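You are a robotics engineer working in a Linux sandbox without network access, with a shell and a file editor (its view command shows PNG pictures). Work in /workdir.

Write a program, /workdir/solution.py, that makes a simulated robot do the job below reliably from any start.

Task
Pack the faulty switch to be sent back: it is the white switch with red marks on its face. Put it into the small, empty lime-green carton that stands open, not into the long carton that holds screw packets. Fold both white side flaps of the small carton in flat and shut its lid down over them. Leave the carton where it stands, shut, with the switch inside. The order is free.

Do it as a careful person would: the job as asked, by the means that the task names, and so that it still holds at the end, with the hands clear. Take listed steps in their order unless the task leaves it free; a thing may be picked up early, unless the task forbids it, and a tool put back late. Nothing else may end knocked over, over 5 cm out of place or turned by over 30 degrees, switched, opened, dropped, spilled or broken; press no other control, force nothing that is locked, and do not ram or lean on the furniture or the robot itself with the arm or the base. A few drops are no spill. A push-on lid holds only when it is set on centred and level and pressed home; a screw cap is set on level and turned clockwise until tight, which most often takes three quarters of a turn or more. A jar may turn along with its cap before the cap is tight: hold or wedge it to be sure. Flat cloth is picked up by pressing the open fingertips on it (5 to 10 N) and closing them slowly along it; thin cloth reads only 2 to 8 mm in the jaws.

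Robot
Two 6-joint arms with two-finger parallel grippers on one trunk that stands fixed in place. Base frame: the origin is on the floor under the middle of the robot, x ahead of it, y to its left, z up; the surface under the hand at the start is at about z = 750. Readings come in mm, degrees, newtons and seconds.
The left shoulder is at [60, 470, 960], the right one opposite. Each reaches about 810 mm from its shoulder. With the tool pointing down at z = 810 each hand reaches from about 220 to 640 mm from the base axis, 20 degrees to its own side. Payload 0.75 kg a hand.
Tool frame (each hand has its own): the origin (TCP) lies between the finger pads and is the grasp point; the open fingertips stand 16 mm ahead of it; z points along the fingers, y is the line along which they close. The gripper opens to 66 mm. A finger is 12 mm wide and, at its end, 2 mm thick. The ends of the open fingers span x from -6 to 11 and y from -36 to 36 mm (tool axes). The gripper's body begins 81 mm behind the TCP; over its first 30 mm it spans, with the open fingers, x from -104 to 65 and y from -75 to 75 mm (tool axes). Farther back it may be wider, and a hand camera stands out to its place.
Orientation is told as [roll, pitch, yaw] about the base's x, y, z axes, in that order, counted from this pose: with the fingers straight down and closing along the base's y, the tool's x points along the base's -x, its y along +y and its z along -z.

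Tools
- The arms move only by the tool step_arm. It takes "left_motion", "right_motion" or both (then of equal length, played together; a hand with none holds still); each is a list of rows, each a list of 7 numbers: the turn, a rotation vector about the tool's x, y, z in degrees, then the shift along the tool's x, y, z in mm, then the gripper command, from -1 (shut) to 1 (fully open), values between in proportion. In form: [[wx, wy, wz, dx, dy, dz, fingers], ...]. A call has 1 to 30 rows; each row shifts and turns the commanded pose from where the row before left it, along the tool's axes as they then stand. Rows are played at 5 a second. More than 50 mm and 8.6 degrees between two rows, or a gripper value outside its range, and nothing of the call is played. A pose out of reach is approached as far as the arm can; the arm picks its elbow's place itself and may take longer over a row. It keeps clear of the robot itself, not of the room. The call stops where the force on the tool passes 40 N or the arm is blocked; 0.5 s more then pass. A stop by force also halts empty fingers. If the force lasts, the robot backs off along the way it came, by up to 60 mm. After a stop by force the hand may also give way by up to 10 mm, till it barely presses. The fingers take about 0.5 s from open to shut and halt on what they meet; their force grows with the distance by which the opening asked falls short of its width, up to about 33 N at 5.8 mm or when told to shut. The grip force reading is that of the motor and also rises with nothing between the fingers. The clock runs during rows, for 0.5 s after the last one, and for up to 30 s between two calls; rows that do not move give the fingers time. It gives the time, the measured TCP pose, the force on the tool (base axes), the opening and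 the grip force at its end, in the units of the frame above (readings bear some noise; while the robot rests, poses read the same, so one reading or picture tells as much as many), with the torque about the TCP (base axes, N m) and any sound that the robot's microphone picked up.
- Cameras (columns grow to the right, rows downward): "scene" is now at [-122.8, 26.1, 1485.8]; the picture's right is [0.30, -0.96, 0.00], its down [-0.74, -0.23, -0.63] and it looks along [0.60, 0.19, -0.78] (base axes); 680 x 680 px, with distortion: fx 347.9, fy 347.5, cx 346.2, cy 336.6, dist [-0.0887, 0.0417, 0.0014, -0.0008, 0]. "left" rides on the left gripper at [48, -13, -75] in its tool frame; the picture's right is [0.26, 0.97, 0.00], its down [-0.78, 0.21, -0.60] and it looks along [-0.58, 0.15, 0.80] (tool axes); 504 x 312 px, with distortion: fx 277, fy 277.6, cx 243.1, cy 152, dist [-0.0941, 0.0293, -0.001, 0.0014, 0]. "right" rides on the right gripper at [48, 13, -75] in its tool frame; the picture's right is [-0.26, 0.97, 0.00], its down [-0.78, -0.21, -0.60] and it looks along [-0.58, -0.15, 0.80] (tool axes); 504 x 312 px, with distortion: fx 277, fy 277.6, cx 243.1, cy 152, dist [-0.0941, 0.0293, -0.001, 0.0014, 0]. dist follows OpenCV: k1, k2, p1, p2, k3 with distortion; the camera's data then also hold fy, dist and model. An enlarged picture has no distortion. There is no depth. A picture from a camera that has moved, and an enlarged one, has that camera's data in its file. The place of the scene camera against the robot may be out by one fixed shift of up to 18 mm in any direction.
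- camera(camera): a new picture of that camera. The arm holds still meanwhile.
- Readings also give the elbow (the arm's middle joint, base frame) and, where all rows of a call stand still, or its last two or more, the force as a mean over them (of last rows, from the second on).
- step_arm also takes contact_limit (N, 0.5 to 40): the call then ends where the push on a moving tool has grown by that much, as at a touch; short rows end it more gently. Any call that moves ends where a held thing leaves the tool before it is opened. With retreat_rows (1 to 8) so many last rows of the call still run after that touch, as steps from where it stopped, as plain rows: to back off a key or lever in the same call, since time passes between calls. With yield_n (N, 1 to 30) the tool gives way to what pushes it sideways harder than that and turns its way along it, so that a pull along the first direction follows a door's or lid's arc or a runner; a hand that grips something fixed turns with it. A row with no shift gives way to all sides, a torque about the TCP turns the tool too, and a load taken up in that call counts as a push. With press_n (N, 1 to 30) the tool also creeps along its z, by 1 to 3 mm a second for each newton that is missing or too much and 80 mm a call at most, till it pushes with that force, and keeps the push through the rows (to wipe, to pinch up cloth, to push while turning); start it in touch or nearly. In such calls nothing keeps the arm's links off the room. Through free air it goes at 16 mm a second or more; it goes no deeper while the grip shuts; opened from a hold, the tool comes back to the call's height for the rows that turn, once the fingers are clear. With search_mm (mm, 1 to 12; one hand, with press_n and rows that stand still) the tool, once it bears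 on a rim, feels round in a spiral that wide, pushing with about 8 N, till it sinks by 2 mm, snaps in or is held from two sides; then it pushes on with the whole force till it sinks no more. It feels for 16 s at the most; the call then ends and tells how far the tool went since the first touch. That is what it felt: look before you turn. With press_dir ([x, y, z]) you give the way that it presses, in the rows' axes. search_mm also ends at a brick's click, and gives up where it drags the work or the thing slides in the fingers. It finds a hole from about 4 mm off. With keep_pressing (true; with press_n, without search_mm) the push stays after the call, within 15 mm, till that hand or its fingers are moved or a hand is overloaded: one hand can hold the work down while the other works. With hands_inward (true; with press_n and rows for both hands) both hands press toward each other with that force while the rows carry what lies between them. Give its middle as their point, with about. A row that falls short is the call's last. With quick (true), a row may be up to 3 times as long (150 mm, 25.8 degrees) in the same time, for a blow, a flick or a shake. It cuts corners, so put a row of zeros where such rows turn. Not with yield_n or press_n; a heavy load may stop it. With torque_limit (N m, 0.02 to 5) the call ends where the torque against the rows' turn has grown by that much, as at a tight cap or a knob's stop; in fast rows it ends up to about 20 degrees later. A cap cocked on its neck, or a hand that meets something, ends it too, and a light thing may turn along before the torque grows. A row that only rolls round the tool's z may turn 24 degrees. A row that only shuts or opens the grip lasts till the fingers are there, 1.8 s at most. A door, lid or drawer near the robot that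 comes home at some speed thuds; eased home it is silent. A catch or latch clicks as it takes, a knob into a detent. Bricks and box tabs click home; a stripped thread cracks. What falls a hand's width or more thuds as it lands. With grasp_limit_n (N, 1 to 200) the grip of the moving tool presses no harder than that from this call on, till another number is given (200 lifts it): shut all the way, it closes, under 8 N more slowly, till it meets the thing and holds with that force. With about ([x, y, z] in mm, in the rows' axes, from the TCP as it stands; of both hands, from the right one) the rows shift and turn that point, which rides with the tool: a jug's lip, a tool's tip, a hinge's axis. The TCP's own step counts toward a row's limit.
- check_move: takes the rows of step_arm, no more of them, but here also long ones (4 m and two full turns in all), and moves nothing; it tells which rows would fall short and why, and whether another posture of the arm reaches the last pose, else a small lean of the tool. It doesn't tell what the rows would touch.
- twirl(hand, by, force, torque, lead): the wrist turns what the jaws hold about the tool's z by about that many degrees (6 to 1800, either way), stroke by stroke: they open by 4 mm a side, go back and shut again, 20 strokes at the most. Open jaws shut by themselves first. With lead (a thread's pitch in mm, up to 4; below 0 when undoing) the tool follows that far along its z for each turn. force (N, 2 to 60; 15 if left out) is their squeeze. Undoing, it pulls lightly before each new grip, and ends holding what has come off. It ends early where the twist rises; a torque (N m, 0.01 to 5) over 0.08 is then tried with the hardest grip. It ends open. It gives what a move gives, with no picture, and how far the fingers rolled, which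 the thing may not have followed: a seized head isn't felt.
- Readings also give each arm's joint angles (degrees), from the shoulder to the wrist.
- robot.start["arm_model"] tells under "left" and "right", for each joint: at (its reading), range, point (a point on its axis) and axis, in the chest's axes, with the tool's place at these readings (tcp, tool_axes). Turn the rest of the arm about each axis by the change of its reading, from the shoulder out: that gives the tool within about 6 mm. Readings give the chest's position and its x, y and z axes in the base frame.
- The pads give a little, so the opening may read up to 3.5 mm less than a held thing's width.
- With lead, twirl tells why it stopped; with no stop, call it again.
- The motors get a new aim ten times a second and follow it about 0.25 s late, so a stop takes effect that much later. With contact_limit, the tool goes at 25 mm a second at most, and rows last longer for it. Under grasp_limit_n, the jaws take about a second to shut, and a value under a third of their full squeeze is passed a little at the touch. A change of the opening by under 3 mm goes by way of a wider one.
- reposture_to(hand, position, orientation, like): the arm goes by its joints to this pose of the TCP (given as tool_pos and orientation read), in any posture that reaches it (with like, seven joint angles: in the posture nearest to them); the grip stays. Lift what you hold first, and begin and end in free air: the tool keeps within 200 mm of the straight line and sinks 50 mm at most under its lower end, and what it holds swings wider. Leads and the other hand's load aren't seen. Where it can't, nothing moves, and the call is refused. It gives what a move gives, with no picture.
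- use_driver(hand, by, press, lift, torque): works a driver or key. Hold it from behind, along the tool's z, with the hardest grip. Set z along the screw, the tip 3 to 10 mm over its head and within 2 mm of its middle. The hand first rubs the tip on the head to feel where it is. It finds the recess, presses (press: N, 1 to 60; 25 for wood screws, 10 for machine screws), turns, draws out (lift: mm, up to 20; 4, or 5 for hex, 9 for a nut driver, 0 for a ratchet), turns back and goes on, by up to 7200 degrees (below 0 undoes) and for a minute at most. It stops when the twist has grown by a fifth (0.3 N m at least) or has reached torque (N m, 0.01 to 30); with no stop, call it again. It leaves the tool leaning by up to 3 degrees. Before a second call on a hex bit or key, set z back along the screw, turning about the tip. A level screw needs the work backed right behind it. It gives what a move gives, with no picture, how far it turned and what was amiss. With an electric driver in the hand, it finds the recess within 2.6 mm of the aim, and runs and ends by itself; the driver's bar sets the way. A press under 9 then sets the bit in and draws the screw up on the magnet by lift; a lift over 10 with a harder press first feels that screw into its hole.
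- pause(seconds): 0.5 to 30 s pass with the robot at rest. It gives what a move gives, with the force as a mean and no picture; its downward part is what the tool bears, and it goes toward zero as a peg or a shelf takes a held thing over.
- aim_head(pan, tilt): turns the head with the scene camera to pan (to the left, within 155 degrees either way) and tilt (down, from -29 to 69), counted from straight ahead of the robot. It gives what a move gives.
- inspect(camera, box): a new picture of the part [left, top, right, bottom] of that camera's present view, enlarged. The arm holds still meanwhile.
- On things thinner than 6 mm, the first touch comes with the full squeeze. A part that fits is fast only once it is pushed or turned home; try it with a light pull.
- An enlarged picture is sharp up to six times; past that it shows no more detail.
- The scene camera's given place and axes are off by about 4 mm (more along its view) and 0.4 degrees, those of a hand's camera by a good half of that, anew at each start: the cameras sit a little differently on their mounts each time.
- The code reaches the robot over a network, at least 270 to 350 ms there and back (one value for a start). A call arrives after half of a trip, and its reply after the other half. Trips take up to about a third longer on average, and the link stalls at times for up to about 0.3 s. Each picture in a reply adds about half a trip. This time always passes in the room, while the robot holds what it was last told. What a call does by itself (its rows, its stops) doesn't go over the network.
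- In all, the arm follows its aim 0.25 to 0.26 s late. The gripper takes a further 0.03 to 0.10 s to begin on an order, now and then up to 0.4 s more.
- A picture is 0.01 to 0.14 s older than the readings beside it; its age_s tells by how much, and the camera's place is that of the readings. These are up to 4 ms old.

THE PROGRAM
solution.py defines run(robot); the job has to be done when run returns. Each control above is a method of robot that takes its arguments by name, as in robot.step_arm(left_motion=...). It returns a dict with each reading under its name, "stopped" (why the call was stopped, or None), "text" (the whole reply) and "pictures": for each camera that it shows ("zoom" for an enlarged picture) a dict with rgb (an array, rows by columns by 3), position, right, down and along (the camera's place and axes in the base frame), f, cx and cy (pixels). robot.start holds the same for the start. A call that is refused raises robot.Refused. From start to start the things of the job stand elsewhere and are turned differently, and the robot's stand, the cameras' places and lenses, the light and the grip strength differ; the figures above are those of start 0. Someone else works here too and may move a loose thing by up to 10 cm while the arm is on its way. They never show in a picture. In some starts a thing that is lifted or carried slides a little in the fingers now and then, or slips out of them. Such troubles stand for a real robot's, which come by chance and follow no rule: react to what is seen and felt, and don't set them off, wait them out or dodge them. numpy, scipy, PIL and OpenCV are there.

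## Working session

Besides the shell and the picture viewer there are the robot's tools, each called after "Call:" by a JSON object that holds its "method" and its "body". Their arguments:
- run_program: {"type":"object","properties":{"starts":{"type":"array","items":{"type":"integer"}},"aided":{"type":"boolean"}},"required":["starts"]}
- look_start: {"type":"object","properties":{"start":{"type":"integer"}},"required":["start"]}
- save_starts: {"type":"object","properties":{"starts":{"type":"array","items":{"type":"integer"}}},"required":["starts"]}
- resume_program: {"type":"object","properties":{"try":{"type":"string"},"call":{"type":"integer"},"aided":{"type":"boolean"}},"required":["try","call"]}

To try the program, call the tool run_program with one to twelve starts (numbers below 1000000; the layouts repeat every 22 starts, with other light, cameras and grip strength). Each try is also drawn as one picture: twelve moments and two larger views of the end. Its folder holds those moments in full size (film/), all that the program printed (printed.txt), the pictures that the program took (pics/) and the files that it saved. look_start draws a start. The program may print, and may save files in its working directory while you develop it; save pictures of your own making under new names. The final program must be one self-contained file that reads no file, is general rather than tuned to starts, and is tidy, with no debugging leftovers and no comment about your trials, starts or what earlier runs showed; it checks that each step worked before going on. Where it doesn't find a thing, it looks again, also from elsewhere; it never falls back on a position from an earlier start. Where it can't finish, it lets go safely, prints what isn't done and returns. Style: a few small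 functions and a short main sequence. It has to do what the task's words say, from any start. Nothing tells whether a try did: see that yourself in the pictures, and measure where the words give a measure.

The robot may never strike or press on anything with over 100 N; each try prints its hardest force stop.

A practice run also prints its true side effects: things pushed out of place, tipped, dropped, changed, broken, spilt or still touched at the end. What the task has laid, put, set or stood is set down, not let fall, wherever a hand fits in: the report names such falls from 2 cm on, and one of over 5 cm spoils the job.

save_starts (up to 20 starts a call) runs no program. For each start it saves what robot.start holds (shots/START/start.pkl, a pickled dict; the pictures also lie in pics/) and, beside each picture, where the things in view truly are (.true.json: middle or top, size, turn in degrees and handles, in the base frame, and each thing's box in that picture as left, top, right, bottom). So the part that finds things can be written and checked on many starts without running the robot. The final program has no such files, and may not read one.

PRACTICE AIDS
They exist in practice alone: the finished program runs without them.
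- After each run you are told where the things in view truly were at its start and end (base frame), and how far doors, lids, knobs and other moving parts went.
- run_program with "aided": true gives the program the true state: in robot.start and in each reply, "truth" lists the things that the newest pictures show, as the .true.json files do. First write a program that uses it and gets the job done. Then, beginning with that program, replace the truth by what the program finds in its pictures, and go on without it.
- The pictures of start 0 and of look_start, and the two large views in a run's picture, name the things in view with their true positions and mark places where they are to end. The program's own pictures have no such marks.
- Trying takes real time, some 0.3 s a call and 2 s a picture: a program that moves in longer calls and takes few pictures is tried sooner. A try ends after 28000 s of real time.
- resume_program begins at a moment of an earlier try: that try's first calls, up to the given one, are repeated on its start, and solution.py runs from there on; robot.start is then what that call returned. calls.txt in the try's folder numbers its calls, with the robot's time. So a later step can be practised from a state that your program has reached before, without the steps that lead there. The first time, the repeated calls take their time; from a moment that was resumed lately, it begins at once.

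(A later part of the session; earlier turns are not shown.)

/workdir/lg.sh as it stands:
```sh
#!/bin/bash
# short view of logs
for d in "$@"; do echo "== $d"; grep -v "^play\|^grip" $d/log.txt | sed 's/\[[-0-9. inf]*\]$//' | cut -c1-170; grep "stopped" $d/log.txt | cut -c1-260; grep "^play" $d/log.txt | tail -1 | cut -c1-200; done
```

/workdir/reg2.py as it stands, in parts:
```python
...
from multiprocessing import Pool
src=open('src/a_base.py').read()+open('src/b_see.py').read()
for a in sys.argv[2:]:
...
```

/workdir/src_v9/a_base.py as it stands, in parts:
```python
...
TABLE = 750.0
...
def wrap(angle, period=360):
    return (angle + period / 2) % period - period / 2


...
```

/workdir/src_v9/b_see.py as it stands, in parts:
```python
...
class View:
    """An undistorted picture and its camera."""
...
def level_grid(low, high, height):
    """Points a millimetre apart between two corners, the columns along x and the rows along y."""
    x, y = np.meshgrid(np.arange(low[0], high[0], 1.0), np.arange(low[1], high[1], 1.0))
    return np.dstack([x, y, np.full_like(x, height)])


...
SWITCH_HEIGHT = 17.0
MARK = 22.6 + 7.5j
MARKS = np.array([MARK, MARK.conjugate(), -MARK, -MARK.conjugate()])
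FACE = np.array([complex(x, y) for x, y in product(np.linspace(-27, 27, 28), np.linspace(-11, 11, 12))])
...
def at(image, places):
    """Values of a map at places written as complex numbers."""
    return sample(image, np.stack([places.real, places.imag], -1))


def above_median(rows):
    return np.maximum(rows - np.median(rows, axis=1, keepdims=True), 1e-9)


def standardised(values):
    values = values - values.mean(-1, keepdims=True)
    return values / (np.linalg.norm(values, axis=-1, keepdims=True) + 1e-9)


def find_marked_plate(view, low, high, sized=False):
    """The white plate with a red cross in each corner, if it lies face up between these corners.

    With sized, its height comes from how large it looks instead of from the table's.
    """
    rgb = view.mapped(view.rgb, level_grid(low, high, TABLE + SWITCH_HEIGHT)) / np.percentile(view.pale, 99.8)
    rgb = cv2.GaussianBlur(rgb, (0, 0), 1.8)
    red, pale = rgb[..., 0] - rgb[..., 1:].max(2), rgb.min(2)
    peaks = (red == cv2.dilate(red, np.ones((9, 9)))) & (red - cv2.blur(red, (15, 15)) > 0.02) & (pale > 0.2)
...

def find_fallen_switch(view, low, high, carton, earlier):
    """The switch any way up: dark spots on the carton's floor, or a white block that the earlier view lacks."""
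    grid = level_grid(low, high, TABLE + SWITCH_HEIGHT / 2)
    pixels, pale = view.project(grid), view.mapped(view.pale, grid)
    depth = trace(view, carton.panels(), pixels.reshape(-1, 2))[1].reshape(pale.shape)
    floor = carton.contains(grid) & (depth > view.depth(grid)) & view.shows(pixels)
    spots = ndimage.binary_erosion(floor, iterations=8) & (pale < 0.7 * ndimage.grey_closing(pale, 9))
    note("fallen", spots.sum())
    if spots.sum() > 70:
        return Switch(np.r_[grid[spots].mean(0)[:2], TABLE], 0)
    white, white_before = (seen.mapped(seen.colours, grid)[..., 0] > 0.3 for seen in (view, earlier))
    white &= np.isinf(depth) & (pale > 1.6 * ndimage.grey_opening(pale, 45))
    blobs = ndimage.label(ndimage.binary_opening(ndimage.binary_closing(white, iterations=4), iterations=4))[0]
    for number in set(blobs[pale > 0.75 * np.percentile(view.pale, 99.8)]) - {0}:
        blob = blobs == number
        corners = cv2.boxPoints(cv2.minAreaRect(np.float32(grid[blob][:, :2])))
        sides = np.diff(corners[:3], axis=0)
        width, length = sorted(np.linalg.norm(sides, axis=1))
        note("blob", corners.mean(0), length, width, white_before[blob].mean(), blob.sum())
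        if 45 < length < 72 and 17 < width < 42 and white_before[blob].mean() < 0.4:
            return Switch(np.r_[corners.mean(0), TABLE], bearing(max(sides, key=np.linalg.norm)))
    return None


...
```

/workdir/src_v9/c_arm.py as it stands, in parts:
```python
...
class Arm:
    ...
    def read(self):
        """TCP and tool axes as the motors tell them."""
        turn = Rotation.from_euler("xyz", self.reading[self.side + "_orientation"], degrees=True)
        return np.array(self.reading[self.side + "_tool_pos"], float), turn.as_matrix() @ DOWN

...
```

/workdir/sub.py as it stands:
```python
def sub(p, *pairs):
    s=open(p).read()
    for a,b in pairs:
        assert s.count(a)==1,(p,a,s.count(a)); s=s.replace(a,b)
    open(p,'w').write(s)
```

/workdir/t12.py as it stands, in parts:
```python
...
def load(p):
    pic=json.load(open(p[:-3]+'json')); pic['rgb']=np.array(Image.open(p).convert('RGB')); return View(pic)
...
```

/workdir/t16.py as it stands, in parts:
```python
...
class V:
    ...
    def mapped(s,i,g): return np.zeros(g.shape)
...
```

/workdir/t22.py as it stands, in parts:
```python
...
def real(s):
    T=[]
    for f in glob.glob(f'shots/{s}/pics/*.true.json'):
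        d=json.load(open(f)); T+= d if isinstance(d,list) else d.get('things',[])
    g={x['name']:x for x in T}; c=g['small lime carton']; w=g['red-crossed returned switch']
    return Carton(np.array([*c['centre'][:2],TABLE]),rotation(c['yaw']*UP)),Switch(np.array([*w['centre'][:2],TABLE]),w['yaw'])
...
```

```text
truly, at the end (base frame, mm): red-crossed returned switch middle [350.0, -45.0, 760.0], turned 106.0 degrees; small lime carton middle [352.0, -39.0, 782.0], turned 15.0 degrees; small lime carton left flap middle [286.0, -49.0, 813.0], turned to 0.1 degrees (shut 0.0, open 175.0); small lime carton right flap middle [415.0, -15.0, 813.0], turned to 0.0 degrees (shut 0.0, open 175.0); small lime carton lid middle [354.0, -46.0, 815.0], turned to -0.0 degrees (shut 0.0, open 170.0); spare phone middle [364.0, -568.0, 755.0], turned -82.0 degrees; blanking plate middle [504.0, -526.0, 768.0], turned 180.0 degrees; blanking plate middle [568.0, -515.0, 782.0], turned -97.0 degrees; earbud case lid middle [449.0, -668.0, 774.0], turned to -0.0 degrees (shut 0.0, open 100.0); blanking plate middle [553.0, -523.0, 766.0], turned 37.0 degrees; blanking plate middle [556.0, -550.0, 765.0], turned -180.0 degrees; earbud case middle [449.0, -666.0, 760.0], turned -42.0 degrees; green bottle cap middle [541.0, -588.0, 762.0], turned -90.0 degrees; blanking plate middle [592.0, -511.0, 764.0], turned -96.0 degrees; fennel sachet middle [555.0, -589.0, 754.0], its own corners [[514.0, -554.0, 754.0], [514.0, -624.0, 754.0], [595.0, -624.0, 754.0], [595.0, -554.0, 754.0]], 100% lying open; blue bottle cap middle [395.0, 191.0, 758.0], turned -90.0 degrees
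truly, parts that move: small lime carton left flap turns from 0 (shut) to 175 (open) degrees: 130 at the start, 0 to 130.1 on the way, 0.1 at the end; small lime carton right flap turns from 0 (shut) to 175 (open) degrees: 130 at the start, -0 to 133.2 on the way, 0 at the end; small lime carton lid turns from 0 (shut) to 170 (open) degrees: 130.2 at the start, 0 to 130.9 on the way, -0 at the end; piano switch rocker turns from 0 (shut) to 10 (open) degrees: 0 at the start, 0 to 0 on the way, 0 at the end; piano switch rocker turns from 0 (shut) to 10 (open) degrees: 0 at the start, 0 to 0 on the way, 0 at the end; piano switch rocker turns from 0 (shut) to 10 (open) degrees: 0 at the start, 0 to 0 on the way, 0 at the end; piano switch rocker turns from 0 (shut) to 10 (open) degrees: 0 at the start, 0 to 0 on the way, 0 at the end; earbud case lid turns from 0 (shut) to 100 (open) degrees: -0 at the start, -0 to -0 on the way, -0 at the end
Done: the switch is in the carton, with the flaps folded in and the lid shut.

start 164333: the program ran to its end; ended at 248 s after 129 calls; force stops 0; side effects: none; picture: runs/027_start164333/film.png
truly, at the start (base frame, mm): red-crossed returned switch middle [387.0, -189.0, 758.0], turned -110.0 degrees; small lime carton middle [322.0, 18.0, 782.0], turned 64.0 degrees; small lime carton left flap middle [263.0, -87.0, 838.0], turned to 130.0 degrees (shut 0.0, open 175.0); small lime carton right flap middle [369.0, 129.0, 838.0], turned to 130.0 degrees (shut 0.0, open 175.0); small lime carton lid middle [226.0, 65.0, 870.0], turned to 130.2 degrees (shut 0.0, open 170.0); piano switch rocker middle [387.0, -189.0, 769.0], turned to 0.0 degrees (shut 0.0, open 10.0); clear wrapper middle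 [534.0, -125.0, 754.0], its own corners [[563.0, -182.0, 752.0], [580.0, -83.0, 752.0], [510.0, -67.0, 755.0], [485.0, -163.0, 752.0]], 98% lying open; green card scrap middle [510.0, -16.0, 753.0], its own corners [[481.0, 0.0, 753.0], [516.0, -48.0, 753.0], [539.0, -32.0, 752.0], [504.0, 16.0, 754.0]], 100% lying open; clear wrapper middle [598.0, 61.0, 755.0], its own corners [[552.0, 36.0, 752.0], [626.0, 18.0, 764.0], [645.0, 82.0, 752.0], [567.0, 105.0, 754.0]], 95% lying open; piano switch rocker middle [667.0, -146.0, 771.0], turned to 0.0 degrees (shut 0.0, open 10.0); piano switch rocker middle [659.0, -16.0, 771.0], turned to 0.0 degrees (shut 0.0, open 10.0); wrapped screw packet middle [649.0, -195.0, 757.0], its own corners [[643.0, -172.0, 756.0], [628.0, -208.0, 756.0], [655.0, -219.0, 757.0], [668.0, -183.0, 757.0]], 100% lying open; clear switch sleeve middle [660.0, -164.0, 761.0], its own corners [[660.0, -102.0, 762.0], [620.0, -215.0, 759.0], [658.0, -229.0, 759.0], [700.0, -116.0, 762.0]], 84% lying open; wrapped screw packet middle [616.0, -276.0, 757.0], its own corners [[634.0, -291.0, 757.0], [625.0, -254.0, 756.0], [597.0, -261.0, 757.0], [607.0, -298.0, 757.0]], 100% lying open; wrapped piano switch middle [667.0, -146.0, 761.0], turned -110.0 degrees; wrapped piano switch middle [659.0, -16.0, 761.0], turned -35.0 degrees
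truly, at the end (base frame, mm): red-crossed returned switch middle [326.0, 14.0, 760.0], turned 154.0 degrees; small lime carton middle [323.0, 13.0, 782.0], turned 63.0 degrees; small lime carton left flap middle [287.0, -43.0, 813.0], turned to 0.0 degrees (shut 0.0, open 175.0); small lime carton right flap middle [348.0, 76.0, 813.0], turned to 0.0 degrees (shut 0.0, open 175.0); small lime carton lid middle [330.0, 10.0, 815.0], turned to -0.0 degrees (shut 0.0, open 170.0); blue bottle cap middle [345.0, 396.0, 758.0], turned -90.0 degrees; blanking plate middle [454.0, -526.0, 768.0], turned 180.0 degrees; spare phone middle [314.0, -568.0, 755.0], turned -82.0 degrees; blanking plate middle [518.0, -515.0, 782.0], turned -97.0 degrees; blanking plate middle [503.0, -523.0, 766.0], turned 37.0 degrees; blanking plate middle [506.0, -550.0, 765.0], turned -180.0 degrees; earbud case lid middle [399.0, -668.0, 774.0], turned to -0.0 degrees (shut 0.0, open 100.0); green bottle cap middle [491.0, -588.0, 762.0], turned -90.0 degrees; blanking plate middle [542.0, -511.0, 764.0], turned -96.0 degrees; earbud case middle [399.0, -666.0, 760.0], turned -42.0 degrees; fennel sachet middle [505.0, -589.0, 754.0], its own corners [[464.0, -554.0, 754.0], [464.0, -624.0, 754.0], [545.0, -624.0, 754.0], [545.0, -554.0, 754.0]], 100% lying open
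truly, parts that move: small lime carton left flap turns from 0 (shut) to 175 (open) degrees: 130 at the start, -0 to 130.1 on the way, 0 at the end; small lime carton right flap turns from 0 (shut) to 175 (open) degrees: 130 at the start, -0 to 130.3 on the way, 0 at the end; small lime carton lid turns from 0 (shut) to 170 (open) degrees: 130.2 at the start, -0 to 130.8 on the way, -0 at the end; piano switch rocker turns from 0 (shut) to 10 (open) degrees: 0 at the start, 0 to 0 on the way, 0 at the end; piano switch rocker turns from 0 (shut) to 10 (open) degrees: 0 at the start, 0 to 0 on the way, 0 at the end; piano switch rocker turns from 0 (shut) to 10 (open) degrees: 0 at the start, 0 to 0 on the way, 0 at the end; earbud case lid turns from 0 (shut) to 100 (open) degrees: -0 at the start, -0 to -0 on the way, -0 at the end; piano switch rocker turns from 0 (shut) to 10 (open) degrees: 0 at the start, 0 to 0 on the way, 0 at the end
Done: the switch is in the carton, with the flaps folded in and the lid shut.
```

```bash
cd /workdir; ls runs/027_start360169/pics | grep png | tr '\n' ' '; cat > t34.py <<'EOF'
import sys,glob,json
args=sys.argv[1:]; sys.argv[1:]=['[]']
from t16 import *
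from PIL import Image
np.set_printoptions(precision=3)
def view(p):
    j=json.load(open(p[:-4]+'.json')); j['rgb']=np.array(Image.open(p).convert('RGB')); return View(j)
c=np.array(json.loads(args[1])+[750.])
ims=[]
for p in sorted(glob.glob(args[0]+'/pics/*_'+args[2]+'.png'))[int(args[3]):int(args[4])]:
    v=view(p)
    rgb = v.mapped(v.rgb, level_grid(c-50, c+50, TABLE + SWITCH_HEIGHT)) / np.percentile(v.pale, 99.8)
    raw=rgb
    rgb = cv2.GaussianBlur(rgb, (0, 0), 1.8)
    red, pale = rgb[..., 0] - rgb[..., 1:].max(2), rgb.min(2)
    pk=(red == cv2.dilate(red, np.ones((9, 9))))&(pale>0.2)&(red - cv2.blur(red, (15, 15)) > 0.015)
    print(p[-13:],v.position.round(),[(int(x),int(y),round(float((red - cv2.blur(red, (15, 15)))[y,x]),3)) for y,x in np.argwhere(pk)][:10], find_marked_plate(v,c-90,c+90,True))
    ims.append(np.vstack([np.clip(raw*255,0,255),np.dstack([np.clip(128+red*800,0,255)]*3)]))
Image.fromarray(np.hstack(ims).astype(np.uint8)).resize((160*len(ims),320),0).save('/tmp/m.png')
EOF
python3 t34.py runs/027_start360169 '[401,-210]' right 4 12
```

```text
000_left.png 000_right.png 000_scene.png 005_scene.png 006_zoom.png 009_right.png 012_right.png 015_right.png 018_zoom.png 021_left.png 024_left.png 026_left.png 030_zoom.png 031_zoom.png 032_zoom.png 035_right.png 037_right.png 040_right.png 043_right.png 047_zoom.png 048_zoom.png 049_zoom.png 052_right.png 055_right.png 059_right.png 063_zoom.png 064_zoom.png 065_zoom.png 068_right.png 071_right.png 074_right.png 091_zoom.png 107_right.png 111_zoom.png 112_zoom.png 114_zoom.png 134_zoom.png 136_zoom.png 138_zoom.png 159_zoom.png 160_zoom.png 165_zoom.png 167_scene.png 190_zoom.png 035_right.png [ 369. -172.  933.] [(60, 20, 0.102), (69, 32, 0.144), (56, 33, 0.026), (24, 48, 0.216), (33, 60, 0.224), (54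, 85, 0.017)] Switch(foot=array([ 397.304, -219.721,  751.115]), yaw=np.float64(-37.91407115939674))
037_right.png [ 371. -172.  895.] [(62, 20, 0.028), (79, 23, 0.019), (58, 33, 0.032), (72, 33, 0.063), (26, 49, 0.163), (36, 61, 0.237), (58, 94, 0.022)] None
040_right.png [ 372. -170.  902.] [(13, 8, 0.016), (61, 20, 0.065), (57, 33, 0.033), (71, 33, 0.082), (84, 45, 0.015), (26, 49, 0.221), (35, 61, 0.24), (57, 93, 0.028)] Switch(foot=array([ 398.832, -218.467,  751.787]), yaw=np.float64(-38.01264733073957))
043_right.png [ 371. -172.  895.] [(77, 19, 0.017), (62, 20, 0.045), (58, 33, 0.045), (72, 33, 0.077), (53, 45, 0.023), (26, 49, 0.188), (36, 61, 0.241), (58, 92, 0.026)] None
052_right.png [ 311. -283. 1067.] [(52, 17, 0.141), (61, 29, 0.125), (47, 31, 0.049), (17, 45, 0.165), (25, 57, 0.142)] Switch(foot=array([ 389.964, -222.884,  748.621]), yaw=np.float64(-38.66923597735093))
055_right.png [ 365. -166.  931.] [(60, 19, 0.038), (69, 32, 0.078), (24, 47, 0.152), (34, 60, 0.183), (53, 90, 0.017)] Switch(foot=array([ 397.339, -219.62 ,  752.766]), yaw=np.float64(-37.817282358961975))
059_right.png [ 373. -172.  899.] [(62, 20, 0.032), (71, 33, 0.068), (58, 34, 0.031), (26, 49, 0.172), (35, 61, 0.244), (59, 92, 0.023)] None
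068_right.png [ 313. -282. 1066.] [(52, 17, 0.139), (61, 29, 0.127), (48, 32, 0.052), (17, 45, 0.147), (26, 57, 0.146)] Switch(foot=array([ 390.164, -222.505,  747.913]), yaw=np.float64(-38.59771095990365))
```

View /tmp/m.png

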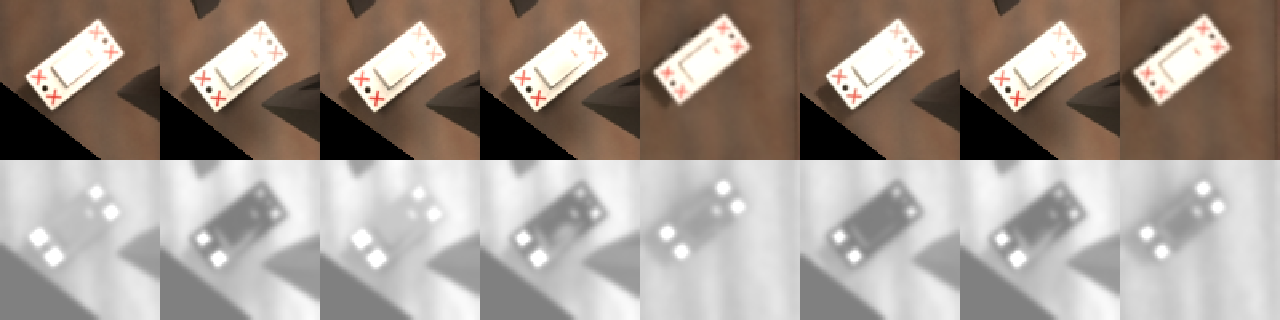

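```bash
cd /workdir && cat > t35.py <<'EOF'
import sys,glob,json,re
sys.argv[1:]=['[]']
from t22 import *
from PIL import Image
cv2.setNumThreads(1)
def view(p):
    j=json.load(open(p[:-4]+'.json')); j['rgb']=np.array(Image.open(p).convert('RGB')); return View(j)
SW={s:real(s)[1].foot for s in range(22)}
pat = standardised(np.exp(-0.5 * (abs(FACE[:, None] - MARKS) / 3) ** 2).sum(1))
def hat(r,n): return cv2.morphologyEx(r,cv2.MORPH_TOPHAT,cv2.getStructuringElement(cv2.MORPH_ELLIPSE,(n,n)))
def score(rgb,red,peak,low,known,pw):
    pale=rgb.min(2)
    spots = np.argwhere(peak&(pale>0.2)) @ [1j, 1]
    first, second = np.nonzero(np.triu(abs(abs(spots[:, None] - spots) / abs(2 * MARK) - 1) < 0.13))
    if not len(first): return 0,0,0
    middles = np.tile((spots[first] + spots[second]) / 2, 2)
    turns = np.concatenate([(spots[first] - spots[second]) / (2 * mark) for mark in MARKS[:2]])
    ok=at(pale,middles)>0.25; middles,turns=middles[ok],turns[ok]
    if not ok.any(): return 0,0,0
    faces = middles[:, None] + turns[:, None] * FACE
    S=standardised(above_median(at(red, faces)) ** pw) @ pat
    S[np.percentile(at(pale, faces), 25, axis=1) < 0.3] = 0
    S[np.median(at(pale / (rgb.max(2) + 0.03), faces), axis=1) < 0.74] = 0
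    m=middles+low[0]+1j*low[1]; true=abs(m[:,None]-known).min(1)<40
    return (S*true).max(),(S*~true).max(),m[(S*~true).argmax()]
def one(d):
    s=int(d.split('start')[1]); known=[SW[s%22][0]+1j*SW[s%22][1]]
    if os.path.exists(d+'/log.txt'):
      for l in open(d+'/log.txt'):
        m=re.match(r'spot \[\s*([-\d.]+)\s+([-\d.]+)',l)
        if m: known.append(float(m[1])+1j*float(m[2]))
    else: o=real(s%22)[0].origin; known+=[o[0]+1j*o[1]]
    out=[]; known=np.array(known)
    for p in sorted(glob.glob(d+'/pics/*.png')):
        if p.endswith('scene.png') or '/000_' in p: continue
        v=view(p); r=v.axes[:,2]; c=v.position+r*(767-v.position[2])/r[2]
        c=np.clip(c,(385,-450,0),(385,450,1000)); low=c-250
        raw=v.mapped(v.rgb, level_grid(low,c+250, TABLE + SWITCH_HEIGHT)) / np.percentile(v.pale, 99.8)
        rgb=cv2.GaussianBlur(raw,(0,0),1.8); red=rgb[...,0]-rgb[...,1:].max(2)
        top=lambda r:(r==cv2.dilate(r,np.ones((9,9))))
        pk=top(red)&(red-cv2.blur(red,(15,15))>0.02)
        r2=rgb[...,0]-rgb[...,1]-abs(rgb[...,1]-rgb[...,2]); h=hat(red,11); h2=hat(red,13)
        out.append((p,[score(rgb,red,pk,low,known,.7),score(rgb,h,pk,low,known,.7),score(rgb,h,top(h)&(h>0.025),low,known,.7),score(rgb,h2,top(h2)&(h2>0.025),low,known,.5),
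                       score(rgb,r2,top(r2)&(r2-cv2.blur(r2,(15,15))>0.02),low,known,.7)]))
    return out
D=sorted(glob.glob('runs/018_*')+glob.glob('runs/02[2-9]_*'))
with Pool() as P: pickle.dump(sum(P.map(one,D,1),[]),open('/tmp/marks3.pkl','wb'))
EOF
time python3 t35.py; cat > t36.py <<'EOF'
import pickle,numpy as np
np.set_printoptions(precision=2,linewidth=200)
D=pickle.load(open('/tmp/marks3.pkl','rb'))
T=np.array([[r[0] for r in x] for _,x in D]); F=np.array([[r[1] for r in x] for _,x in D]); N=np.array([p[5:].replace('/pics','') for p,_ in D])
g=T.max(1)>0.84; print(len(D),g.sum())
for k in range(T.shape[1]): print(k,'true',np.sort(T[g,k])[:16],np.median(T[g,k]).round(2),'\n   false',np.sort(F[:,k])[::-1][:10], N[F[:,k].argmax()],np.round(D[F[:,k].argmax()][1][k][2]))
for i in np.nonzero(g&(T.min(1)<0.8))[0]: print(N[i],T[i])
EOF
python3 t36.py
```

```text
1293 642
0 true [0.77 0.77 0.78 0.78 0.8  0.83 0.83 0.84 0.84 0.85 0.85 0.85 0.85 0.86 0.86 0.86] 0.96 
   false [0.79 0.78 0.77 0.77 0.77 0.76 0.76 0.76 0.75 0.75] 018_start71/013_left.png (345-274j)
1 true [0.65 0.66 0.73 0.73 0.73 0.74 0.76 0.76 0.77 0.81 0.82 0.82 0.83 0.84 0.85 0.85] 0.94 
   false [0.82 0.78 0.77 0.76 0.76 0.76 0.75 0.75 0.74 0.74] 022_start95/125_right.png (610-3j)
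2 true [0.   0.   0.   0.65 0.66 0.73 0.73 0.73 0.74 0.77 0.81 0.82 0.83 0.84 0.85 0.85] 0.94 
   false [0.82 0.81 0.8  0.8  0.79 0.79 0.78 0.78 0.78 0.78] 026_start150/079_left.png (518+90j)
3 true [0.   0.   0.   0.65 0.65 0.72 0.72 0.73 0.75 0.76 0.8  0.81 0.82 0.82 0.82 0.83] 0.92 
   false [0.79 0.79 0.79 0.79 0.78 0.78 0.77 0.77 0.77 0.77] 025_start118/145_left.png (502+16j)
4 true [0.78 0.83 0.84 0.84 0.84 0.85 0.85 0.85 0.85 0.85 0.86 0.86 0.86 0.86 0.86 0.86] 0.96 
   false [0.79 0.78 0.75 0.75 0.74 0.74 0.74 0.73 0.73 0.72] 018_start71/013_left.png (345-274j)
018_start71/091_left.png [0.78 0.9  0.9  0.83 0.78]
022_start93/024_right.png [0.85 0.73 0.73 0.76 0.86]
024_start106/082_left.png [0.87 0.65 0.65 0.65 0.89]
024_start106/084_left.png [0.8  0.66 0.66 0.65 0.84]
025_start117/025_left.png [0.84 0.76 0.   0.   0.85]
027_start360169/021_left.png [0.86 0.76 0.   0.   0.88]
027_start360169/024_left.png [0.84 0.82 0.   0.   0.87]
027_start360169/037_right.png [0.78 0.73 0.73 0.72 0.85]
027_start360169/043_right.png [0.77 0.74 0.74 0.72 0.85]
027_start360169/059_right.png [0.77 0.73 0.73 0.73 0.84]
027_start369381/015_right.png [0.86 0.77 0.77 0.75 0.86]
real	3m38.224s
user	6m47.415s
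sys	0m7.477s
```

```bash
cd /workdir && cat > t37.py <<'EOF'
import sys,glob,json,re,inspect
sys.argv[1:]=['[]']
from t22 import *
import t16
from PIL import Image
cv2.setNumThreads(1); np.set_printoptions(precision=2,suppress=True,linewidth=200)
src=open('src/b_see.py').read(); a=src.index('def find_marked_plate'); b=src.index('def find_fallen_switch')
G=dict(globals()); exec(src[a:b].replace("rgb[..., 0] - rgb[..., 1:].max(2)","rgb[..., 0] - rgb[..., 1] - abs(rgb[..., 1] - rgb[..., 2])"),G); new=G['find_marked_plate']
def view(p):
    j=json.load(open(p[:-4]+'.json')); j['rgb']=np.array(Image.open(p).convert('RGB')); return View(j)
SW={s:real(s)[1].foot for s in range(22)}
R=[]
for p,x in pickle.load(open('/tmp/marks3.pkl','rb')):
    if x[0][0]>0.8 and 'zoom' not in p:
        v=view(p); c=SW[int(p.split('start')[1].split('/')[0])%22]
        if v.position[2]>960: continue
        o,n=find_marked_plate(v,c-90,c+90,True),new(v,c-90,c+90,True)
        if o and n: R.append(np.r_[n.foot-o.foot,wrap(n.yaw-o.yaw,180)])
        elif o or n: print(p,o,n)
R=np.array(R); print(len(R),R.mean(0),R.std(0),abs(R).max(0))
EOF
python3 t37.py
```

```text
runs/024_start104/pics/069_right.png Switch(foot=array([ 276.35, -120.47,  773.1 ]), yaw=np.float64(-97.80757705467613)) None
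105 [ 0.01 -0.01 -0.08  0.  ] [0.04 0.06 0.18 0.02] [0.18 0.39 1.41 0.12]
```

```bash
cd /workdir && ./lg.sh runs/023_start100 | cut -c1-160 | grep -v sight; grep "fold" runs/023_start100/log.txt | cut -c1-120 | head -50; ls runs/027_start227250/film
```

```text
== runs/023_start100
fit 1 202.59438068489078 [366.2 -25.8 760.7] 12.3 [130. 130. 130.] 
fit 2 199.89159705479588 [367.5 -26.2 758.6] 12.7 [130.4 130.  130.4] 
fit 3 122.79761409759521 [369.6 -31.9 754.9] 7.5 [130.4 130.  130.4] 
fit 4 146.0355390207827 [361.9 -39.  751.6] 7.9 [130.4 130.  130.4] 
fit 5 165.83539975274044 [358.8 -46.7 743.6] 7.0 [130.5 130.  130.3] 
fit 6 209.61053167987927 [367.5 -26.1 750. ] 12.8 [130.7 130.  130.5] 
fit 7 126.1572814402063 [360.  -70.3 756.8] 13.6 [130.7 130.  130.5] 
fit 8 75.9566451067824 [366.8 -73.7 761.2] 13.9 [130.7 130.  130.5] 
fit 9 105.26649759498277 [369.3 -71.2 768. ] 14.0 [130.7 130.  130.5] 
fit 10 208.81691616540996 [367.5 -26.2 749.9] 12.8 [130.9 130.  130.6] 
spot None
spot [ 370.7 -435.8  750. ] 172.9
routes (np.float64(27.4), 'right', array([ 371., -436.,  754.,    0.,    0.,   -7.]), array([368., -26., 755.,   0.,   0., -77.]))
spot [ 371.7 -432.3  753. ] 171.0
spot [ 371.7 -432.3  753.2] -9.3
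fit 11 197.6414563881704 [367.6 -26.2 749.9] 12.7 [131.1 130.  130.7] 
spot [370.8 -30.5 750. ] -76.3
fit 12 212.18028088148864 [367.6 -26.2 749.9] 12.8 [131.2 130.  130.7] 
fit 13 213.0985147060464 [367.6 -26.2 749.8] 12.8 [131.2 130.  130.8] 
fit 14 21.8919724370268 [367.  -26.2 750. ] 12.7 [131.2 130.  130.7] 
fit 15 101.5470248642432 [367.6 -25.5 750. ] 12.3 [131.2 130.  130.7] 
fit 16 16.035787799041586 [367.1 -26.2 750. ] 12.7 [131.2 130.  130.7] 
fit 17 210.68341811283247 [367.2 -25.6 749.8] 12.7 [  0.  130.  130.9] 
fit 18 213.49177575854577 [367.2 -25.6 749.8] 12.7 [ -0.  130.  130.9] 
fit 19 211.83216218959575 [367.2 -25.6 749.8] 12.7 [ -0.  130.  130.9] 
fit 20 231.80512472609047 [351.8 -31.  750. ] 13.8 [ -0.    0.  131.2] 
fit 21 238.77920998680347 [351.9 -30.9 750. ] 13.8 [ -0.   -0.  131.4] 
fit 22 238.50547200891273 [351.9 -30.9 749.9] 13.8 [ -0.   -0.  131.4] 
fit 23 84.09321089618632 [351.9 -29.7 750.1] 14.0 [0.  0.  0.1] 
play l 260.4 travel<park [ 349  472 1064    1   -1    0] err [-1.1  2.3  3.7] Fz -9.4 gap 0.0   
play r 130.6 travel<fold [183 -63 897  20   5  13] err [-2.2 -0.7  0.4] Fz 5.2 gap 0.0   
play r 138.6 fold<persist [209 -57 832  20   5  13] err [1.4 0.1 0.6] Fz 6.5 gap 0.0   
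play r 140.6 fold<persist [231 -52 852  20   4  13] err [ 1.1  0.3 -0.6] Fz -9.7 gap 0.0   
play r 142.5 fold<persist [255 -47 868  20   4  13] err [ 0.6 -0.4 -0.2] Fz 0.4 gap 0.0   
play r 144.5 fold<persist [278 -41 861  15   4  13] err [0.2 0.5 0.2] Fz 0.2 gap 0.0   
play r 146.5 fold<persist [297 -37 850   9   2  13] err [-0.   0.5  0.7] Fz 1.1 gap 0.0   
play r 148.4 fold<persist [310 -34 831   4   1  13] err [-0.1  0.  -0.4] Fz 0.7 gap 0.0   
play r 149.7 fold<persist [313 -33 823   2   0  13] err [0.2 0.3 0. ] Fz -0.3 gap 0.0   
play r 150.8 fold<persist [314 -33 823   0   0  13] err [ 0.4  0.2 -0.1] Fz 1.0 gap 0.0   
play r 151.9 press<fold [313 -32 822   0   0  13] err [-0.2  1.5  1.2] Fz 5.8 gap 0.0   
play r 153.0 press<fold [314 -32 819   0   0  13] err [0.3 1.4 0.8] Fz 4.8 gap 0.0   
play r 154.1 press<fold [314 -32 818   0   0  13] err [0.8 1.2 2.4] Fz 7.1 gap 0.0   
play r 155.2 press<fold [314 -32 818   0   0  13] err [0.9 1.4 4.6] Fz 12.7 gap 0.0   
play r 156.3 press<fold [315 -31 818   0   1  13] err [1.  1.9 6.8] Fz 15.9 gap 0.0   
play r 157.5 press<fold [315 -31 818   0   1  13] err [1.4 2.4 9.3] Fz 18.5 gap 0.0   
play r 158.6 press<fold [314 -31 818   0   1  13] err [-0.9 -0.4 -1.6] Fz 0.8 gap 0.0   
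play l 176.5 travel<fold [527  29 896  10 -23  12] err [-3.1 -2.6 -2.4] Fz -0.9 gap 0.0   
play l 177.8 travel<fold [529  30 897  10 -23  12] err [-1.4 -1.9 -1.1] Fz -2.9 gap 0.0   
play l 181.1 fold<persist [542   3 833  10 -23  13] err [-0.5 -0.5 -0.2] Fz 1.1 gap 0.0   
play l 183.2 fold<persist [510   4 848   6 -20  13] err [-1.1  0.5 -5.7] Fz -7.0 gap 0.0   
play l 185.1 fold<persist [483   1 863   2 -18  13] err [-1.3  0.6 -4.5] Fz -0.7 gap 0.0   
play l 187.0 fold<persist [455  -1 862   0 -13  12] err [0.5 0.1 1.3] Fz -2.3 gap 0.0   
play l 189.1 fold<persist [436  -5 848   0  -9  13] err [ 0.1 -0.3 -1.1] Fz -1.5 gap 0.0   
play l 191.0 fold<persist [422  -8 830   1  -5  13] err [-0.2  0.1 -0.6] Fz -0.6 gap 0.0   
play l 192.3 fold<persist [421 -10 824   2  -4  13] err [ 1.  -1.1  1.1] Fz 4.7 gap 0.0   
play l 193.4 fold<persist [419  -9 822   3  -4  13] err [-0.3 -0.  -1.7] Fz -2.6 gap 0.0  thud 
play l 194.5 press<fold [418 -10 823   3  -4  13] err [-0.7 -1.1  1.8] Fz -1.9 gap 0.0   
play l 195.5 press<fold [418  -9 819   3  -4  13] err [-1.2 -0.2  0.6] Fz 1.6 gap 0.0   
play l 196.7 press<fold [419 -11 819   3  -4  12] err [-0.4 -1.8  3.2] Fz 2.9 gap 0.0   
play l 197.8 press<fold [419 -11 819   3  -4  12] err [-0.2 -2.1  5.3] Fz 2.7 gap 0.0   
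play l 199.0 press<fold [420 -12 819   3  -4  12] err [ 0.5 -3.   7.8] Fz 4.2 gap 0.0   
play l 200.2 press<fold [420 -12 819   3  -4  13] err [ 0.7 -3.4 10.2] Fz 6.4 gap 0.0   
play l 201.3 press<fold [420 -12 820   4  -5  12] err [ 0.5 -0.2 -1.1] Fz -2.4 gap 0.0   
play l 220.6 travel<fold [306 145 932   5 -20 -77] err [-1.8 -2.4  7.8] Fz 6.0 gap 0.0   
play l 222.0 travel<fold [307 145 927   5 -20 -77] err [-1.4 -2.7  2.4] Fz 6.0 gap 0.0   
play l 223.3 travel<fold [308 147 925   5 -20 -76] err [ 0.1 -0.3  0.6] Fz 3.9 gap 0.0   
play l 226.9 fold<persist [312 124 858   5 -19 -77] err [-1.9 -0.2 -1.1] Fz 4.0 gap 0.0   
play l 228.8 fold<persist [317 111 877   5 -19 -77] err [-1.3  3.4 -4.2] Fz -1.0 gap 0.0   
play l 230.7 fold<persist [324  87 906   5 -19 -76] err [ 0.2  1.1 -1.6] Fz -0.8 gap 0.0   
play l 232.7 fold<persist [331  56 923   5 -19 -76] err [ 0.   0.2 -0.8] Fz -2.1 gap 0.0   
play l 234.6 fold<persist [339  21 919   5 -17 -76] err [-0.2  0.9 -0.3] Fz -2.8 gap 0.0   
play l 236.5 fold<persist [347  -6 904   3 -14 -76] err [ 1.   0.2 -1. ] Fz -2.4 gap 0.0   
play l 238.5 fold<persist [352 -30 887   2 -10 -76] err [ 0.7  0.3 -0.6] Fz -3.3 gap 0.0   
play l 240.5 fold<persist [356 -50 865   2  -7 -76] err [-0.3 -0.3 -0.5] Fz -3.6 gap 0.0   
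play l 242.6 fold<persist [360 -59 838   4  -8 -76] err [ 0.7  0.7 -0.7] Fz 2.1 gap 0.0   
play l 243.8 fold<persist [359 -62 829   4  -8 -76] err [ 0.  -0.1 -3.8] Fz 4.1 gap 0.0   
play l 245.1 fold<persist [361 -66 830   5  -8 -76] err [ 1.3 -2.4  4.8] Fz -0.5 gap 0.0   
play l 246.2 press<fold [361 -65 826   5  -8 -76] err [ 0.8 -1.5  3.1] Fz 1.8 gap 0.0   
play l 247.3 press<fold [361 -65 826   5  -8 -76] err [ 0.7 -1.3  5.3] Fz 4.4 gap 0.0   
play l 248.5 press<fold [361 -65 825   5  -8 -76] err [ 0.7 -1.7  7.4] Fz 10.9 gap 0.0   
00_0s.png
01_16s.png
02_33s.png
03_48s.png
04_75s.png
05_92s.png
06_110s.png
07_133s.png
08_159s.png
09_182s.png
10_215s.png
11_247s.png
```

```bash
cd /workdir && python3 - <<'EOF'
from sub import sub
sub('src/b_see.py',("rgb[..., 0] - rgb[..., 1:].max(2), rgb.min(2)","rgb[..., 0] - rgb[..., 1] - abs(rgb[..., 1] - rgb[..., 2]), rgb.min(2)"))
EOF
python3 t26.py | sed 's/\[(.*)\] //'; python3 t34.py runs/027_start360169 '[401,-210]' right 4 12 | sed 's/\[(.*)\] //'; ./final.sh; cp -r src src_v10; cp solution.py final_v10.py; diff final_v9.py final_v10.py
```

```text
077 Switch(foot=array([ 314.084, -105.016,  750.   ]), yaw=np.float64(-165.69781072049673))
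079 Switch(foot=array([ 313.316, -103.688,  750.   ]), yaw=np.float64(-165.84859968007987))
091 Switch(foot=array([ 313.721, -105.152,  750.   ]), yaw=np.float64(-165.89533152609545))
093 Switch(foot=array([ 313.73 , -103.928,  750.   ]), yaw=np.float64(-165.75673278021716))
035_right.png [ 369. -172.  933.] Switch(foot=array([ 397.315, -219.787,  750.887]), yaw=np.float64(-37.85817684309528))
037_right.png [ 371. -172.  895.] Switch(foot=array([ 399.432, -218.415,  753.246]), yaw=np.float64(-38.66510503617169))
040_right.png [ 372. -170.  902.] Switch(foot=array([ 398.798, -218.488,  751.734]), yaw=np.float64(-38.01533500424921))
043_right.png [ 371. -172.  895.] Switch(foot=array([ 399.679, -218.733,  752.273]), yaw=np.float64(-38.206946845693864))
052_right.png [ 311. -283. 1067.] Switch(foot=array([ 389.883, -222.931,  748.77 ]), yaw=np.float64(-38.64980757746653))
055_right.png [ 365. -166.  931.] Switch(foot=array([ 397.484, -220.012,  751.358]), yaw=np.float64(-37.933143945057736))
059_right.png [ 373. -172.  899.] Switch(foot=array([ 398.932, -218.375,  752.787]), yaw=np.float64(-38.390200804057244))
068_right.png [ 313. -282. 1066.] Switch(foot=array([ 390.102, -222.56 ,  748.155]), yaw=np.float64(-38.632123840822125))
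1116 solution.py
364c364
<     red, pale = rgb[..., 0] - rgb[..., 1:].max(2), rgb.min(2)
---
>     red, pale = rgb[..., 0] - rgb[..., 1] - abs(rgb[..., 1] - rgb[..., 2]), rgb.min(2)
```

Call:
{"method": "run_program", "body": {"starts": [537147,677399,356618,550087,785078,148122,828599,360594,20014,313576,220007,440006]}}

```text
start 537147: the program ran to its end; ended at 251 s after 126 calls; force stops 0; side effects: none; picture: runs/028_start537147/film.png
truly, at the start (base frame, mm): red-crossed returned switch middle [333.0, -470.0, 758.0], turned 74.0 degrees; small lime carton middle [308.0, -44.0, 782.0], turned -83.0 degrees; small lime carton left flap middle [301.0, 76.0, 838.0], turned to 130.0 degrees (shut 0.0, open 175.0); small lime carton right flap middle [329.0, -162.0, 838.0], turned to 130.0 degrees (shut 0.0, open 175.0); small lime carton lid middle [414.0, -31.0, 870.0], turned to 130.2 degrees (shut 0.0, open 170.0); blue bottle cap middle [295.0, 170.0, 758.0], turned -90.0 degrees; clear wrapper middle [504.0, 166.0, 755.0], its own corners [[445.0, 186.0, 753.0], [515.0, 104.0, 753.0], [564.0, 150.0, 755.0], [496.0, 228.0, 757.0]], 98% lying open; clear wrapper middle [548.0, 61.0, 755.0], its own corners [[502.0, 36.0, 752.0], [576.0, 18.0, 764.0], [595.0, 82.0, 752.0], [517.0, 105.0, 754.0]], 95% lying open; clear wrapper middle [484.0, -125.0, 754.0], its own corners [[513.0, -182.0, 752.0], [530.0, -83.0, 752.0], [460.0, -67.0, 755.0], [435.0, -164.0, 752.0]], 98% lying open; clear wrapper middle [499.0, 264.0, 756.0], its own corners [[441.0, 238.0, 756.0], [547.0, 223.0, 753.0], [557.0, 289.0, 760.0], [452.0, 307.0, 753.0]], 100% lying open; piano switch rocker middle [609.0, -16.0, 771.0], turned to 0.0 degrees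 (shut 0.0, open 10.0); wrapped piano switch middle [609.0, -16.0, 761.0], turned -35.0 degrees; clear switch sleeve middle [625.0, -27.0, 761.0], its own corners [[564.0, -11.0, 762.0], [662.0, -79.0, 757.0], [686.0, -45.0, 757.0], [589.0, 24.0, 762.0]], 85% lying open; clear wrapper middle [622.0, 168.0, 756.0], its own corners [[610.0, 110.0, 766.0], [684.0, 168.0, 759.0], [632.0, 227.0, 753.0], [562.0, 170.0, 752.0]], 100% lying open; clear wrapper middle [660.0, 65.0, 756.0], its own corners [[704.0, 23.0, 753.0], [693.0, 112.0, 758.0], [613.0, 102.0, 754.0], [630.0, 22.0, 759.0]], 96% lying open; wrapped screw packet middle [651.0, -46.0, 756.0], its own corners [[628.0, -47.0, 756.0], [659.0, -69.0, 756.0], [676.0, -46.0, 756.0], [644.0, -24.0, 757.0]], 100% lying open
truly, at the end (base frame, mm): red-crossed returned switch middle [310.0, -43.0, 760.0], turned -174.0 degrees; small lime carton middle [306.0, -45.0, 782.0], turned -84.0 degrees; small lime carton left flap middle [306.0, 22.0, 813.0], turned to 0.0 degrees (shut 0.0, open 175.0); small lime carton right flap middle [320.0, -110.0, 813.0], turned to 0.0 degrees (shut 0.0, open 175.0); small lime carton lid middle [299.0, -45.0, 815.0], turned to -0.0 degrees (shut 0.0, open 170.0); blanking plate middle [404.0, -526.0, 768.0], turned 180.0 degrees; blanking plate middle [468.0, -515.0, 782.0], turned -97.0 degrees; blanking plate middle [453.0, -523.0, 766.0], turned 37.0 degrees; blanking plate middle [455.0, -550.0, 765.0], turned -180.0 degrees; green bottle cap middle [441.0, -588.0, 762.0], turned -90.0 degrees; blanking plate middle [492.0, -511.0, 764.0], turned -97.0 degrees; spare phone middle [264.0, -568.0, 755.0], turned -82.0 degrees; blanking plate middle [526.0, -539.0, 774.0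], turned 152.0 degrees; fennel sachet middle [454.0, -589.0, 754.0], its own corners [[414.0, -554.0, 754.0], [414.0, -624.0, 754.0], [495.0, -624.0, 754.0], [495.0, -554.0, 754.0]], 100% lying open; earbud case lid middle [349.0, -668.0, 774.0], turned to -0.0 degrees (shut 0.0, open 100.0); socket insert middle [521.0, -528.0, 760.0], turned 7.0 degrees
truly, parts that move: small lime carton left flap turns from 0 (shut) to 175 (open) degrees: 130 at the start, -0 to 130.1 on the way, 0 at the end; small lime carton right flap turns from 0 (shut) to 175 (open) degrees: 130 at the start, -0 to 130.2 on the way, 0 at the end; small lime carton lid turns from 0 (shut) to 170 (open) degrees: 130.2 at the start, 0 to 130.8 on the way, -0 at the end; piano switch rocker turns from 0 (shut) to 10 (open) degrees: 0 at the start, 0 to 0 on the way, 0 at the end; earbud case lid turns from 0 (shut) to 100 (open) degrees: -0 at the start, -0 to -0 on the way, -0 at the end; piano switch rocker turns from 0 (shut) to 10 (open) degrees: 0 at the start, 0 to 0 on the way, 0 at the end; piano switch rocker turns from 0 (shut) to 10 (open) degrees: 0 at the start, 0 to 0 on the way, 0 at the end; piano switch rocker turns from 0 (shut) to 10 (open) degrees: 0 at the start, 0 to 0 on the way, 0 at the end
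Done: the switch is in the carton, with the flaps folded in and the lid shut.

start 677399: the program ran to its end; ended at 252 s after 128 calls; force stops 0; side effects: none; picture: runs/028_start677399/film.png
truly, at the start (base frame, mm): red-crossed returned switch middle [481.0, -346.0, 758.0], turned -141.0 degrees; small lime carton middle [358.0, -120.0, 782.0], turned 33.0 degrees; small lime carton left flap middle [254.0, -180.0, 838.0], turned to 130.0 degrees (shut 0.0, open 175.0); small lime carton right flap middle [454.0, -48.0, 838.0], turned to 130.0 degrees (shut 0.0, open 175.0); small lime carton lid middle [299.0, -31.0, 870.0], turned to 130.2 degrees (shut 0.0, open 170.0); piano switch rocker middle [481.0, -346.0, 769.0], turned to 0.0 degrees (shut 0.0, open 10.0); blue bottle cap middle [395.0, 215.0, 758.0], turned -90.0 degrees; green card scrap middle [560.0, -16.0, 753.0], its own corners [[531.0, 0.0, 753.0], [566.0, -48.0, 753.0], [589.0, -32.0, 752.0], [554.0, 16.0, 754.0]], 100% lying open; blanking plate middle [504.0, -526.0, 768.0], turned 180.0 degrees; spare phone middle [364.0, -568.0, 755.0], turned -82.0 degrees; blanking plate middle [568.0, -515.0, 782.0], turned -97.0 degrees; blanking plate middle [553.0, -523.0, 766.0], turned 37.0 degrees; clear wrapper middle [584.0, -125.0, 754.0], its own corners [[613.0, -182.0, 752.0], [630.0, -83.0, 752.0], [560.0, -67.0, 755.0], [535.0, -163.0, 752.0]], 98% lying open
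truly, at the end (base frame, mm): red-crossed returned switch middle [372.0, -118.0, 760.0], turned 122.0 degrees; small lime carton middle [366.0, -119.0, 782.0], turned 34.0 degrees; small lime carton left flap middle [306.0, -150.0, 813.0], turned to 0.0 degrees (shut 0.0, open 175.0); small lime carton right flap middle [417.0, -76.0, 813.0], turned to 0.0 degrees (shut 0.0, open 175.0); small lime carton lid middle [370.0, -125.0, 815.0], turned to -0.0 degrees (shut 0.0, open 170.0); spare phone middle [364.0, -568.0, 755.0], turned -82.0 degrees; blanking plate middle [504.0, -526.0, 768.0], turned 180.0 degrees; blanking plate middle [568.0, -515.0, 782.0], turned -97.0 degrees; earbud case lid middle [449.0, -668.0, 774.0], turned to -0.0 degrees (shut 0.0, open 100.0); blanking plate middle [553.0, -523.0, 766.0], turned 37.0 degrees; blanking plate middle [556.0, -550.0, 765.0], turned -180.0 degrees; green bottle cap middle [541.0, -588.0, 762.0], turned -90.0 degrees; earbud case middle [449.0, -666.0, 760.0], turned -42.0 degrees; blanking plate middle [592.0, -511.0, 764.0], turned -96.0 degrees; fennel sachet middle [555.0, -589.0, 754.0], its own corners [[514.0, -554.0, 754.0], [514.0, -624.0, 754.0], [595.0, -624.0, 754.0], [595.0, -554.0, 754.0]], 100% lying open; blanking plate middle [626.0, -539.0, 774.0], turned 152.0 degrees
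truly, parts that move: small lime carton left flap turns from 0 (shut) to 175 (open) degrees: 130 at the start, -0 to 130.1 on the way, 0 at the end; small lime carton right flap turns from 0 (shut) to 175 (open) degrees: 130 at the start, -0 to 130.2 on the way, 0 at the end; small lime carton lid turns from 0 (shut) to 170 (open) degrees: 130.2 at the start, -0 to 130.9 on the way, -0 at the end; piano switch rocker turns from 0 (shut) to 10 (open) degrees: 0 at the start, 0 to 0 on the way, 0 at the end; earbud case lid turns from 0 (shut) to 100 (open) degrees: -0 at the start, -0 to -0 on the way, -0 at the end; red tester power switch turns from -7 (shut) to 7 (open) degrees: -7 at the start, -7 to -7 on the way, -7 at the end; piano switch rocker turns from 0 (shut) to 10 (open) degrees: 0 at the start, 0 to 0 on the way, -0 at the end; piano switch rocker turns from 0 (shut) to 10 (open) degrees: 0 at the start, 0 to 0 on the way, 0 at the end
Done: the switch is in the carton, with the flaps folded in and the lid shut.

start 356618: the program ran to its end; ended at 250 s after 133 calls; force stops 0; side effects: none; picture: runs/028_start356618/film.png
truly, at the start (base frame, mm): red-crossed returned switch middle [377.0, -164.0, 758.0], turned 77.0 degrees; small lime carton middle [340.0, 50.0, 782.0], turned 112.0 degrees; small lime carton left flap middle [379.0, -64.0, 838.0], turned to 130.0 degrees (shut 0.0, open 175.0); small lime carton right flap middle [289.0, 159.0, 838.0], turned to 130.0 degrees (shut 0.0, open 175.0); small lime carton lid middle [241.0, 10.0, 870.0], turned to 130.2 degrees (shut 0.0, open 170.0); piano switch rocker middle [377.0, -164.0, 769.0], turned to 0.0 degrees (shut 0.0, open 10.0); blue bottle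 cap middle [395.0, 299.0, 758.0], turned -90.0 degrees; clear wrapper middle [584.0, -75.0, 754.0], its own corners [[613.0, -132.0, 752.0], [630.0, -33.0, 752.0], [560.0, -17.0, 755.0], [535.0, -113.0, 752.0]], 98% lying open; green card scrap middle [560.0, 34.0, 753.0], its own corners [[531.0, 50.0, 753.0], [566.0, 2.0, 753.0], [589.0, 18.0, 752.0], [554.0, 66.0, 754.0]], 100% lying open; clear wrapper middle [604.0, 217.0, 755.0], its own corners [[545.0, 236.0, 753.0], [615.0, 154.0, 753.0], [664.0, 200.0, 755.0], [596.0, 278.0, 757.0]], 98% lying open; clear wrapper middle [599.0, 314.0, 756.0], its own corners [[541.0, 288.0, 756.0], [647.0, 273.0, 753.0], [657.0, 339.0, 760.0], [552.0, 357.0, 753.0]], 100% lying open; clear wrapper middle [648.0, 111.0, 755.0], its own corners [[602.0, 86.0, 752.0], [676.0, 68.0, 764.0], [695.0, 132.0, 752.0], [617.0, 155.0, 754.0]], 95% lying open; wrapped screw packet middle [666.0, -226.0, 757.0], its own corners [[684.0, -241.0, 757.0], [675.0, -204.0, 756.0], [647.0, -211.0, 757.0], [657.0, -248.0, 757.0]], 100% lying open
truly, at the end (base frame, mm): small lime carton middle [344.0, 48.0, 782.0], turned 112.0 degrees; small lime carton left flap middle [363.0, -17.0, 813.0], turned to 0.0 degrees (shut 0.0, open 175.0); small lime carton right flap middle [313.0, 107.0, 813.0], turned to 0.0 degrees (shut 0.0, open 175.0); small lime carton lid middle [351.0, 50.0, 815.0], turned to -0.0 degrees (shut 0.0, open 170.0); spare phone middle [364.0, -518.0, 755.0], turned -82.0 degrees; blanking plate middle [504.0, -476.0, 768.0], turned 180.0 degrees; earbud case lid middle [449.0, -618.0, 774.0], turned to -0.0 degrees (shut 0.0, open 100.0); blue bottle cap middle [395.0, 299.0, 758.0], turned -90.0 degrees; earbud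 case middle [449.0, -616.0, 760.0], turned -42.0 degrees; blanking plate middle [568.0, -465.0, 782.0], turned -97.0 degrees; blanking plate middle [553.0, -473.0, 766.0], turned 37.0 degrees; green bottle cap middle [541.0, -538.0, 762.0], turned -90.0 degrees; blanking plate middle [556.0, -500.0, 765.0], turned -180.0 degrees; fennel sachet middle [555.0, -539.0, 754.0], its own corners [[514.0, -504.0, 754.0], [514.0, -574.0, 754.0], [595.0, -574.0, 754.0], [595.0, -504.0, 754.0]], 100% lying open; blanking plate middle [592.0, -461.0, 764.0], turned -96.0 degrees; blanking plate middle [626.0, -489.0, 774.0], turned 152.0 degrees
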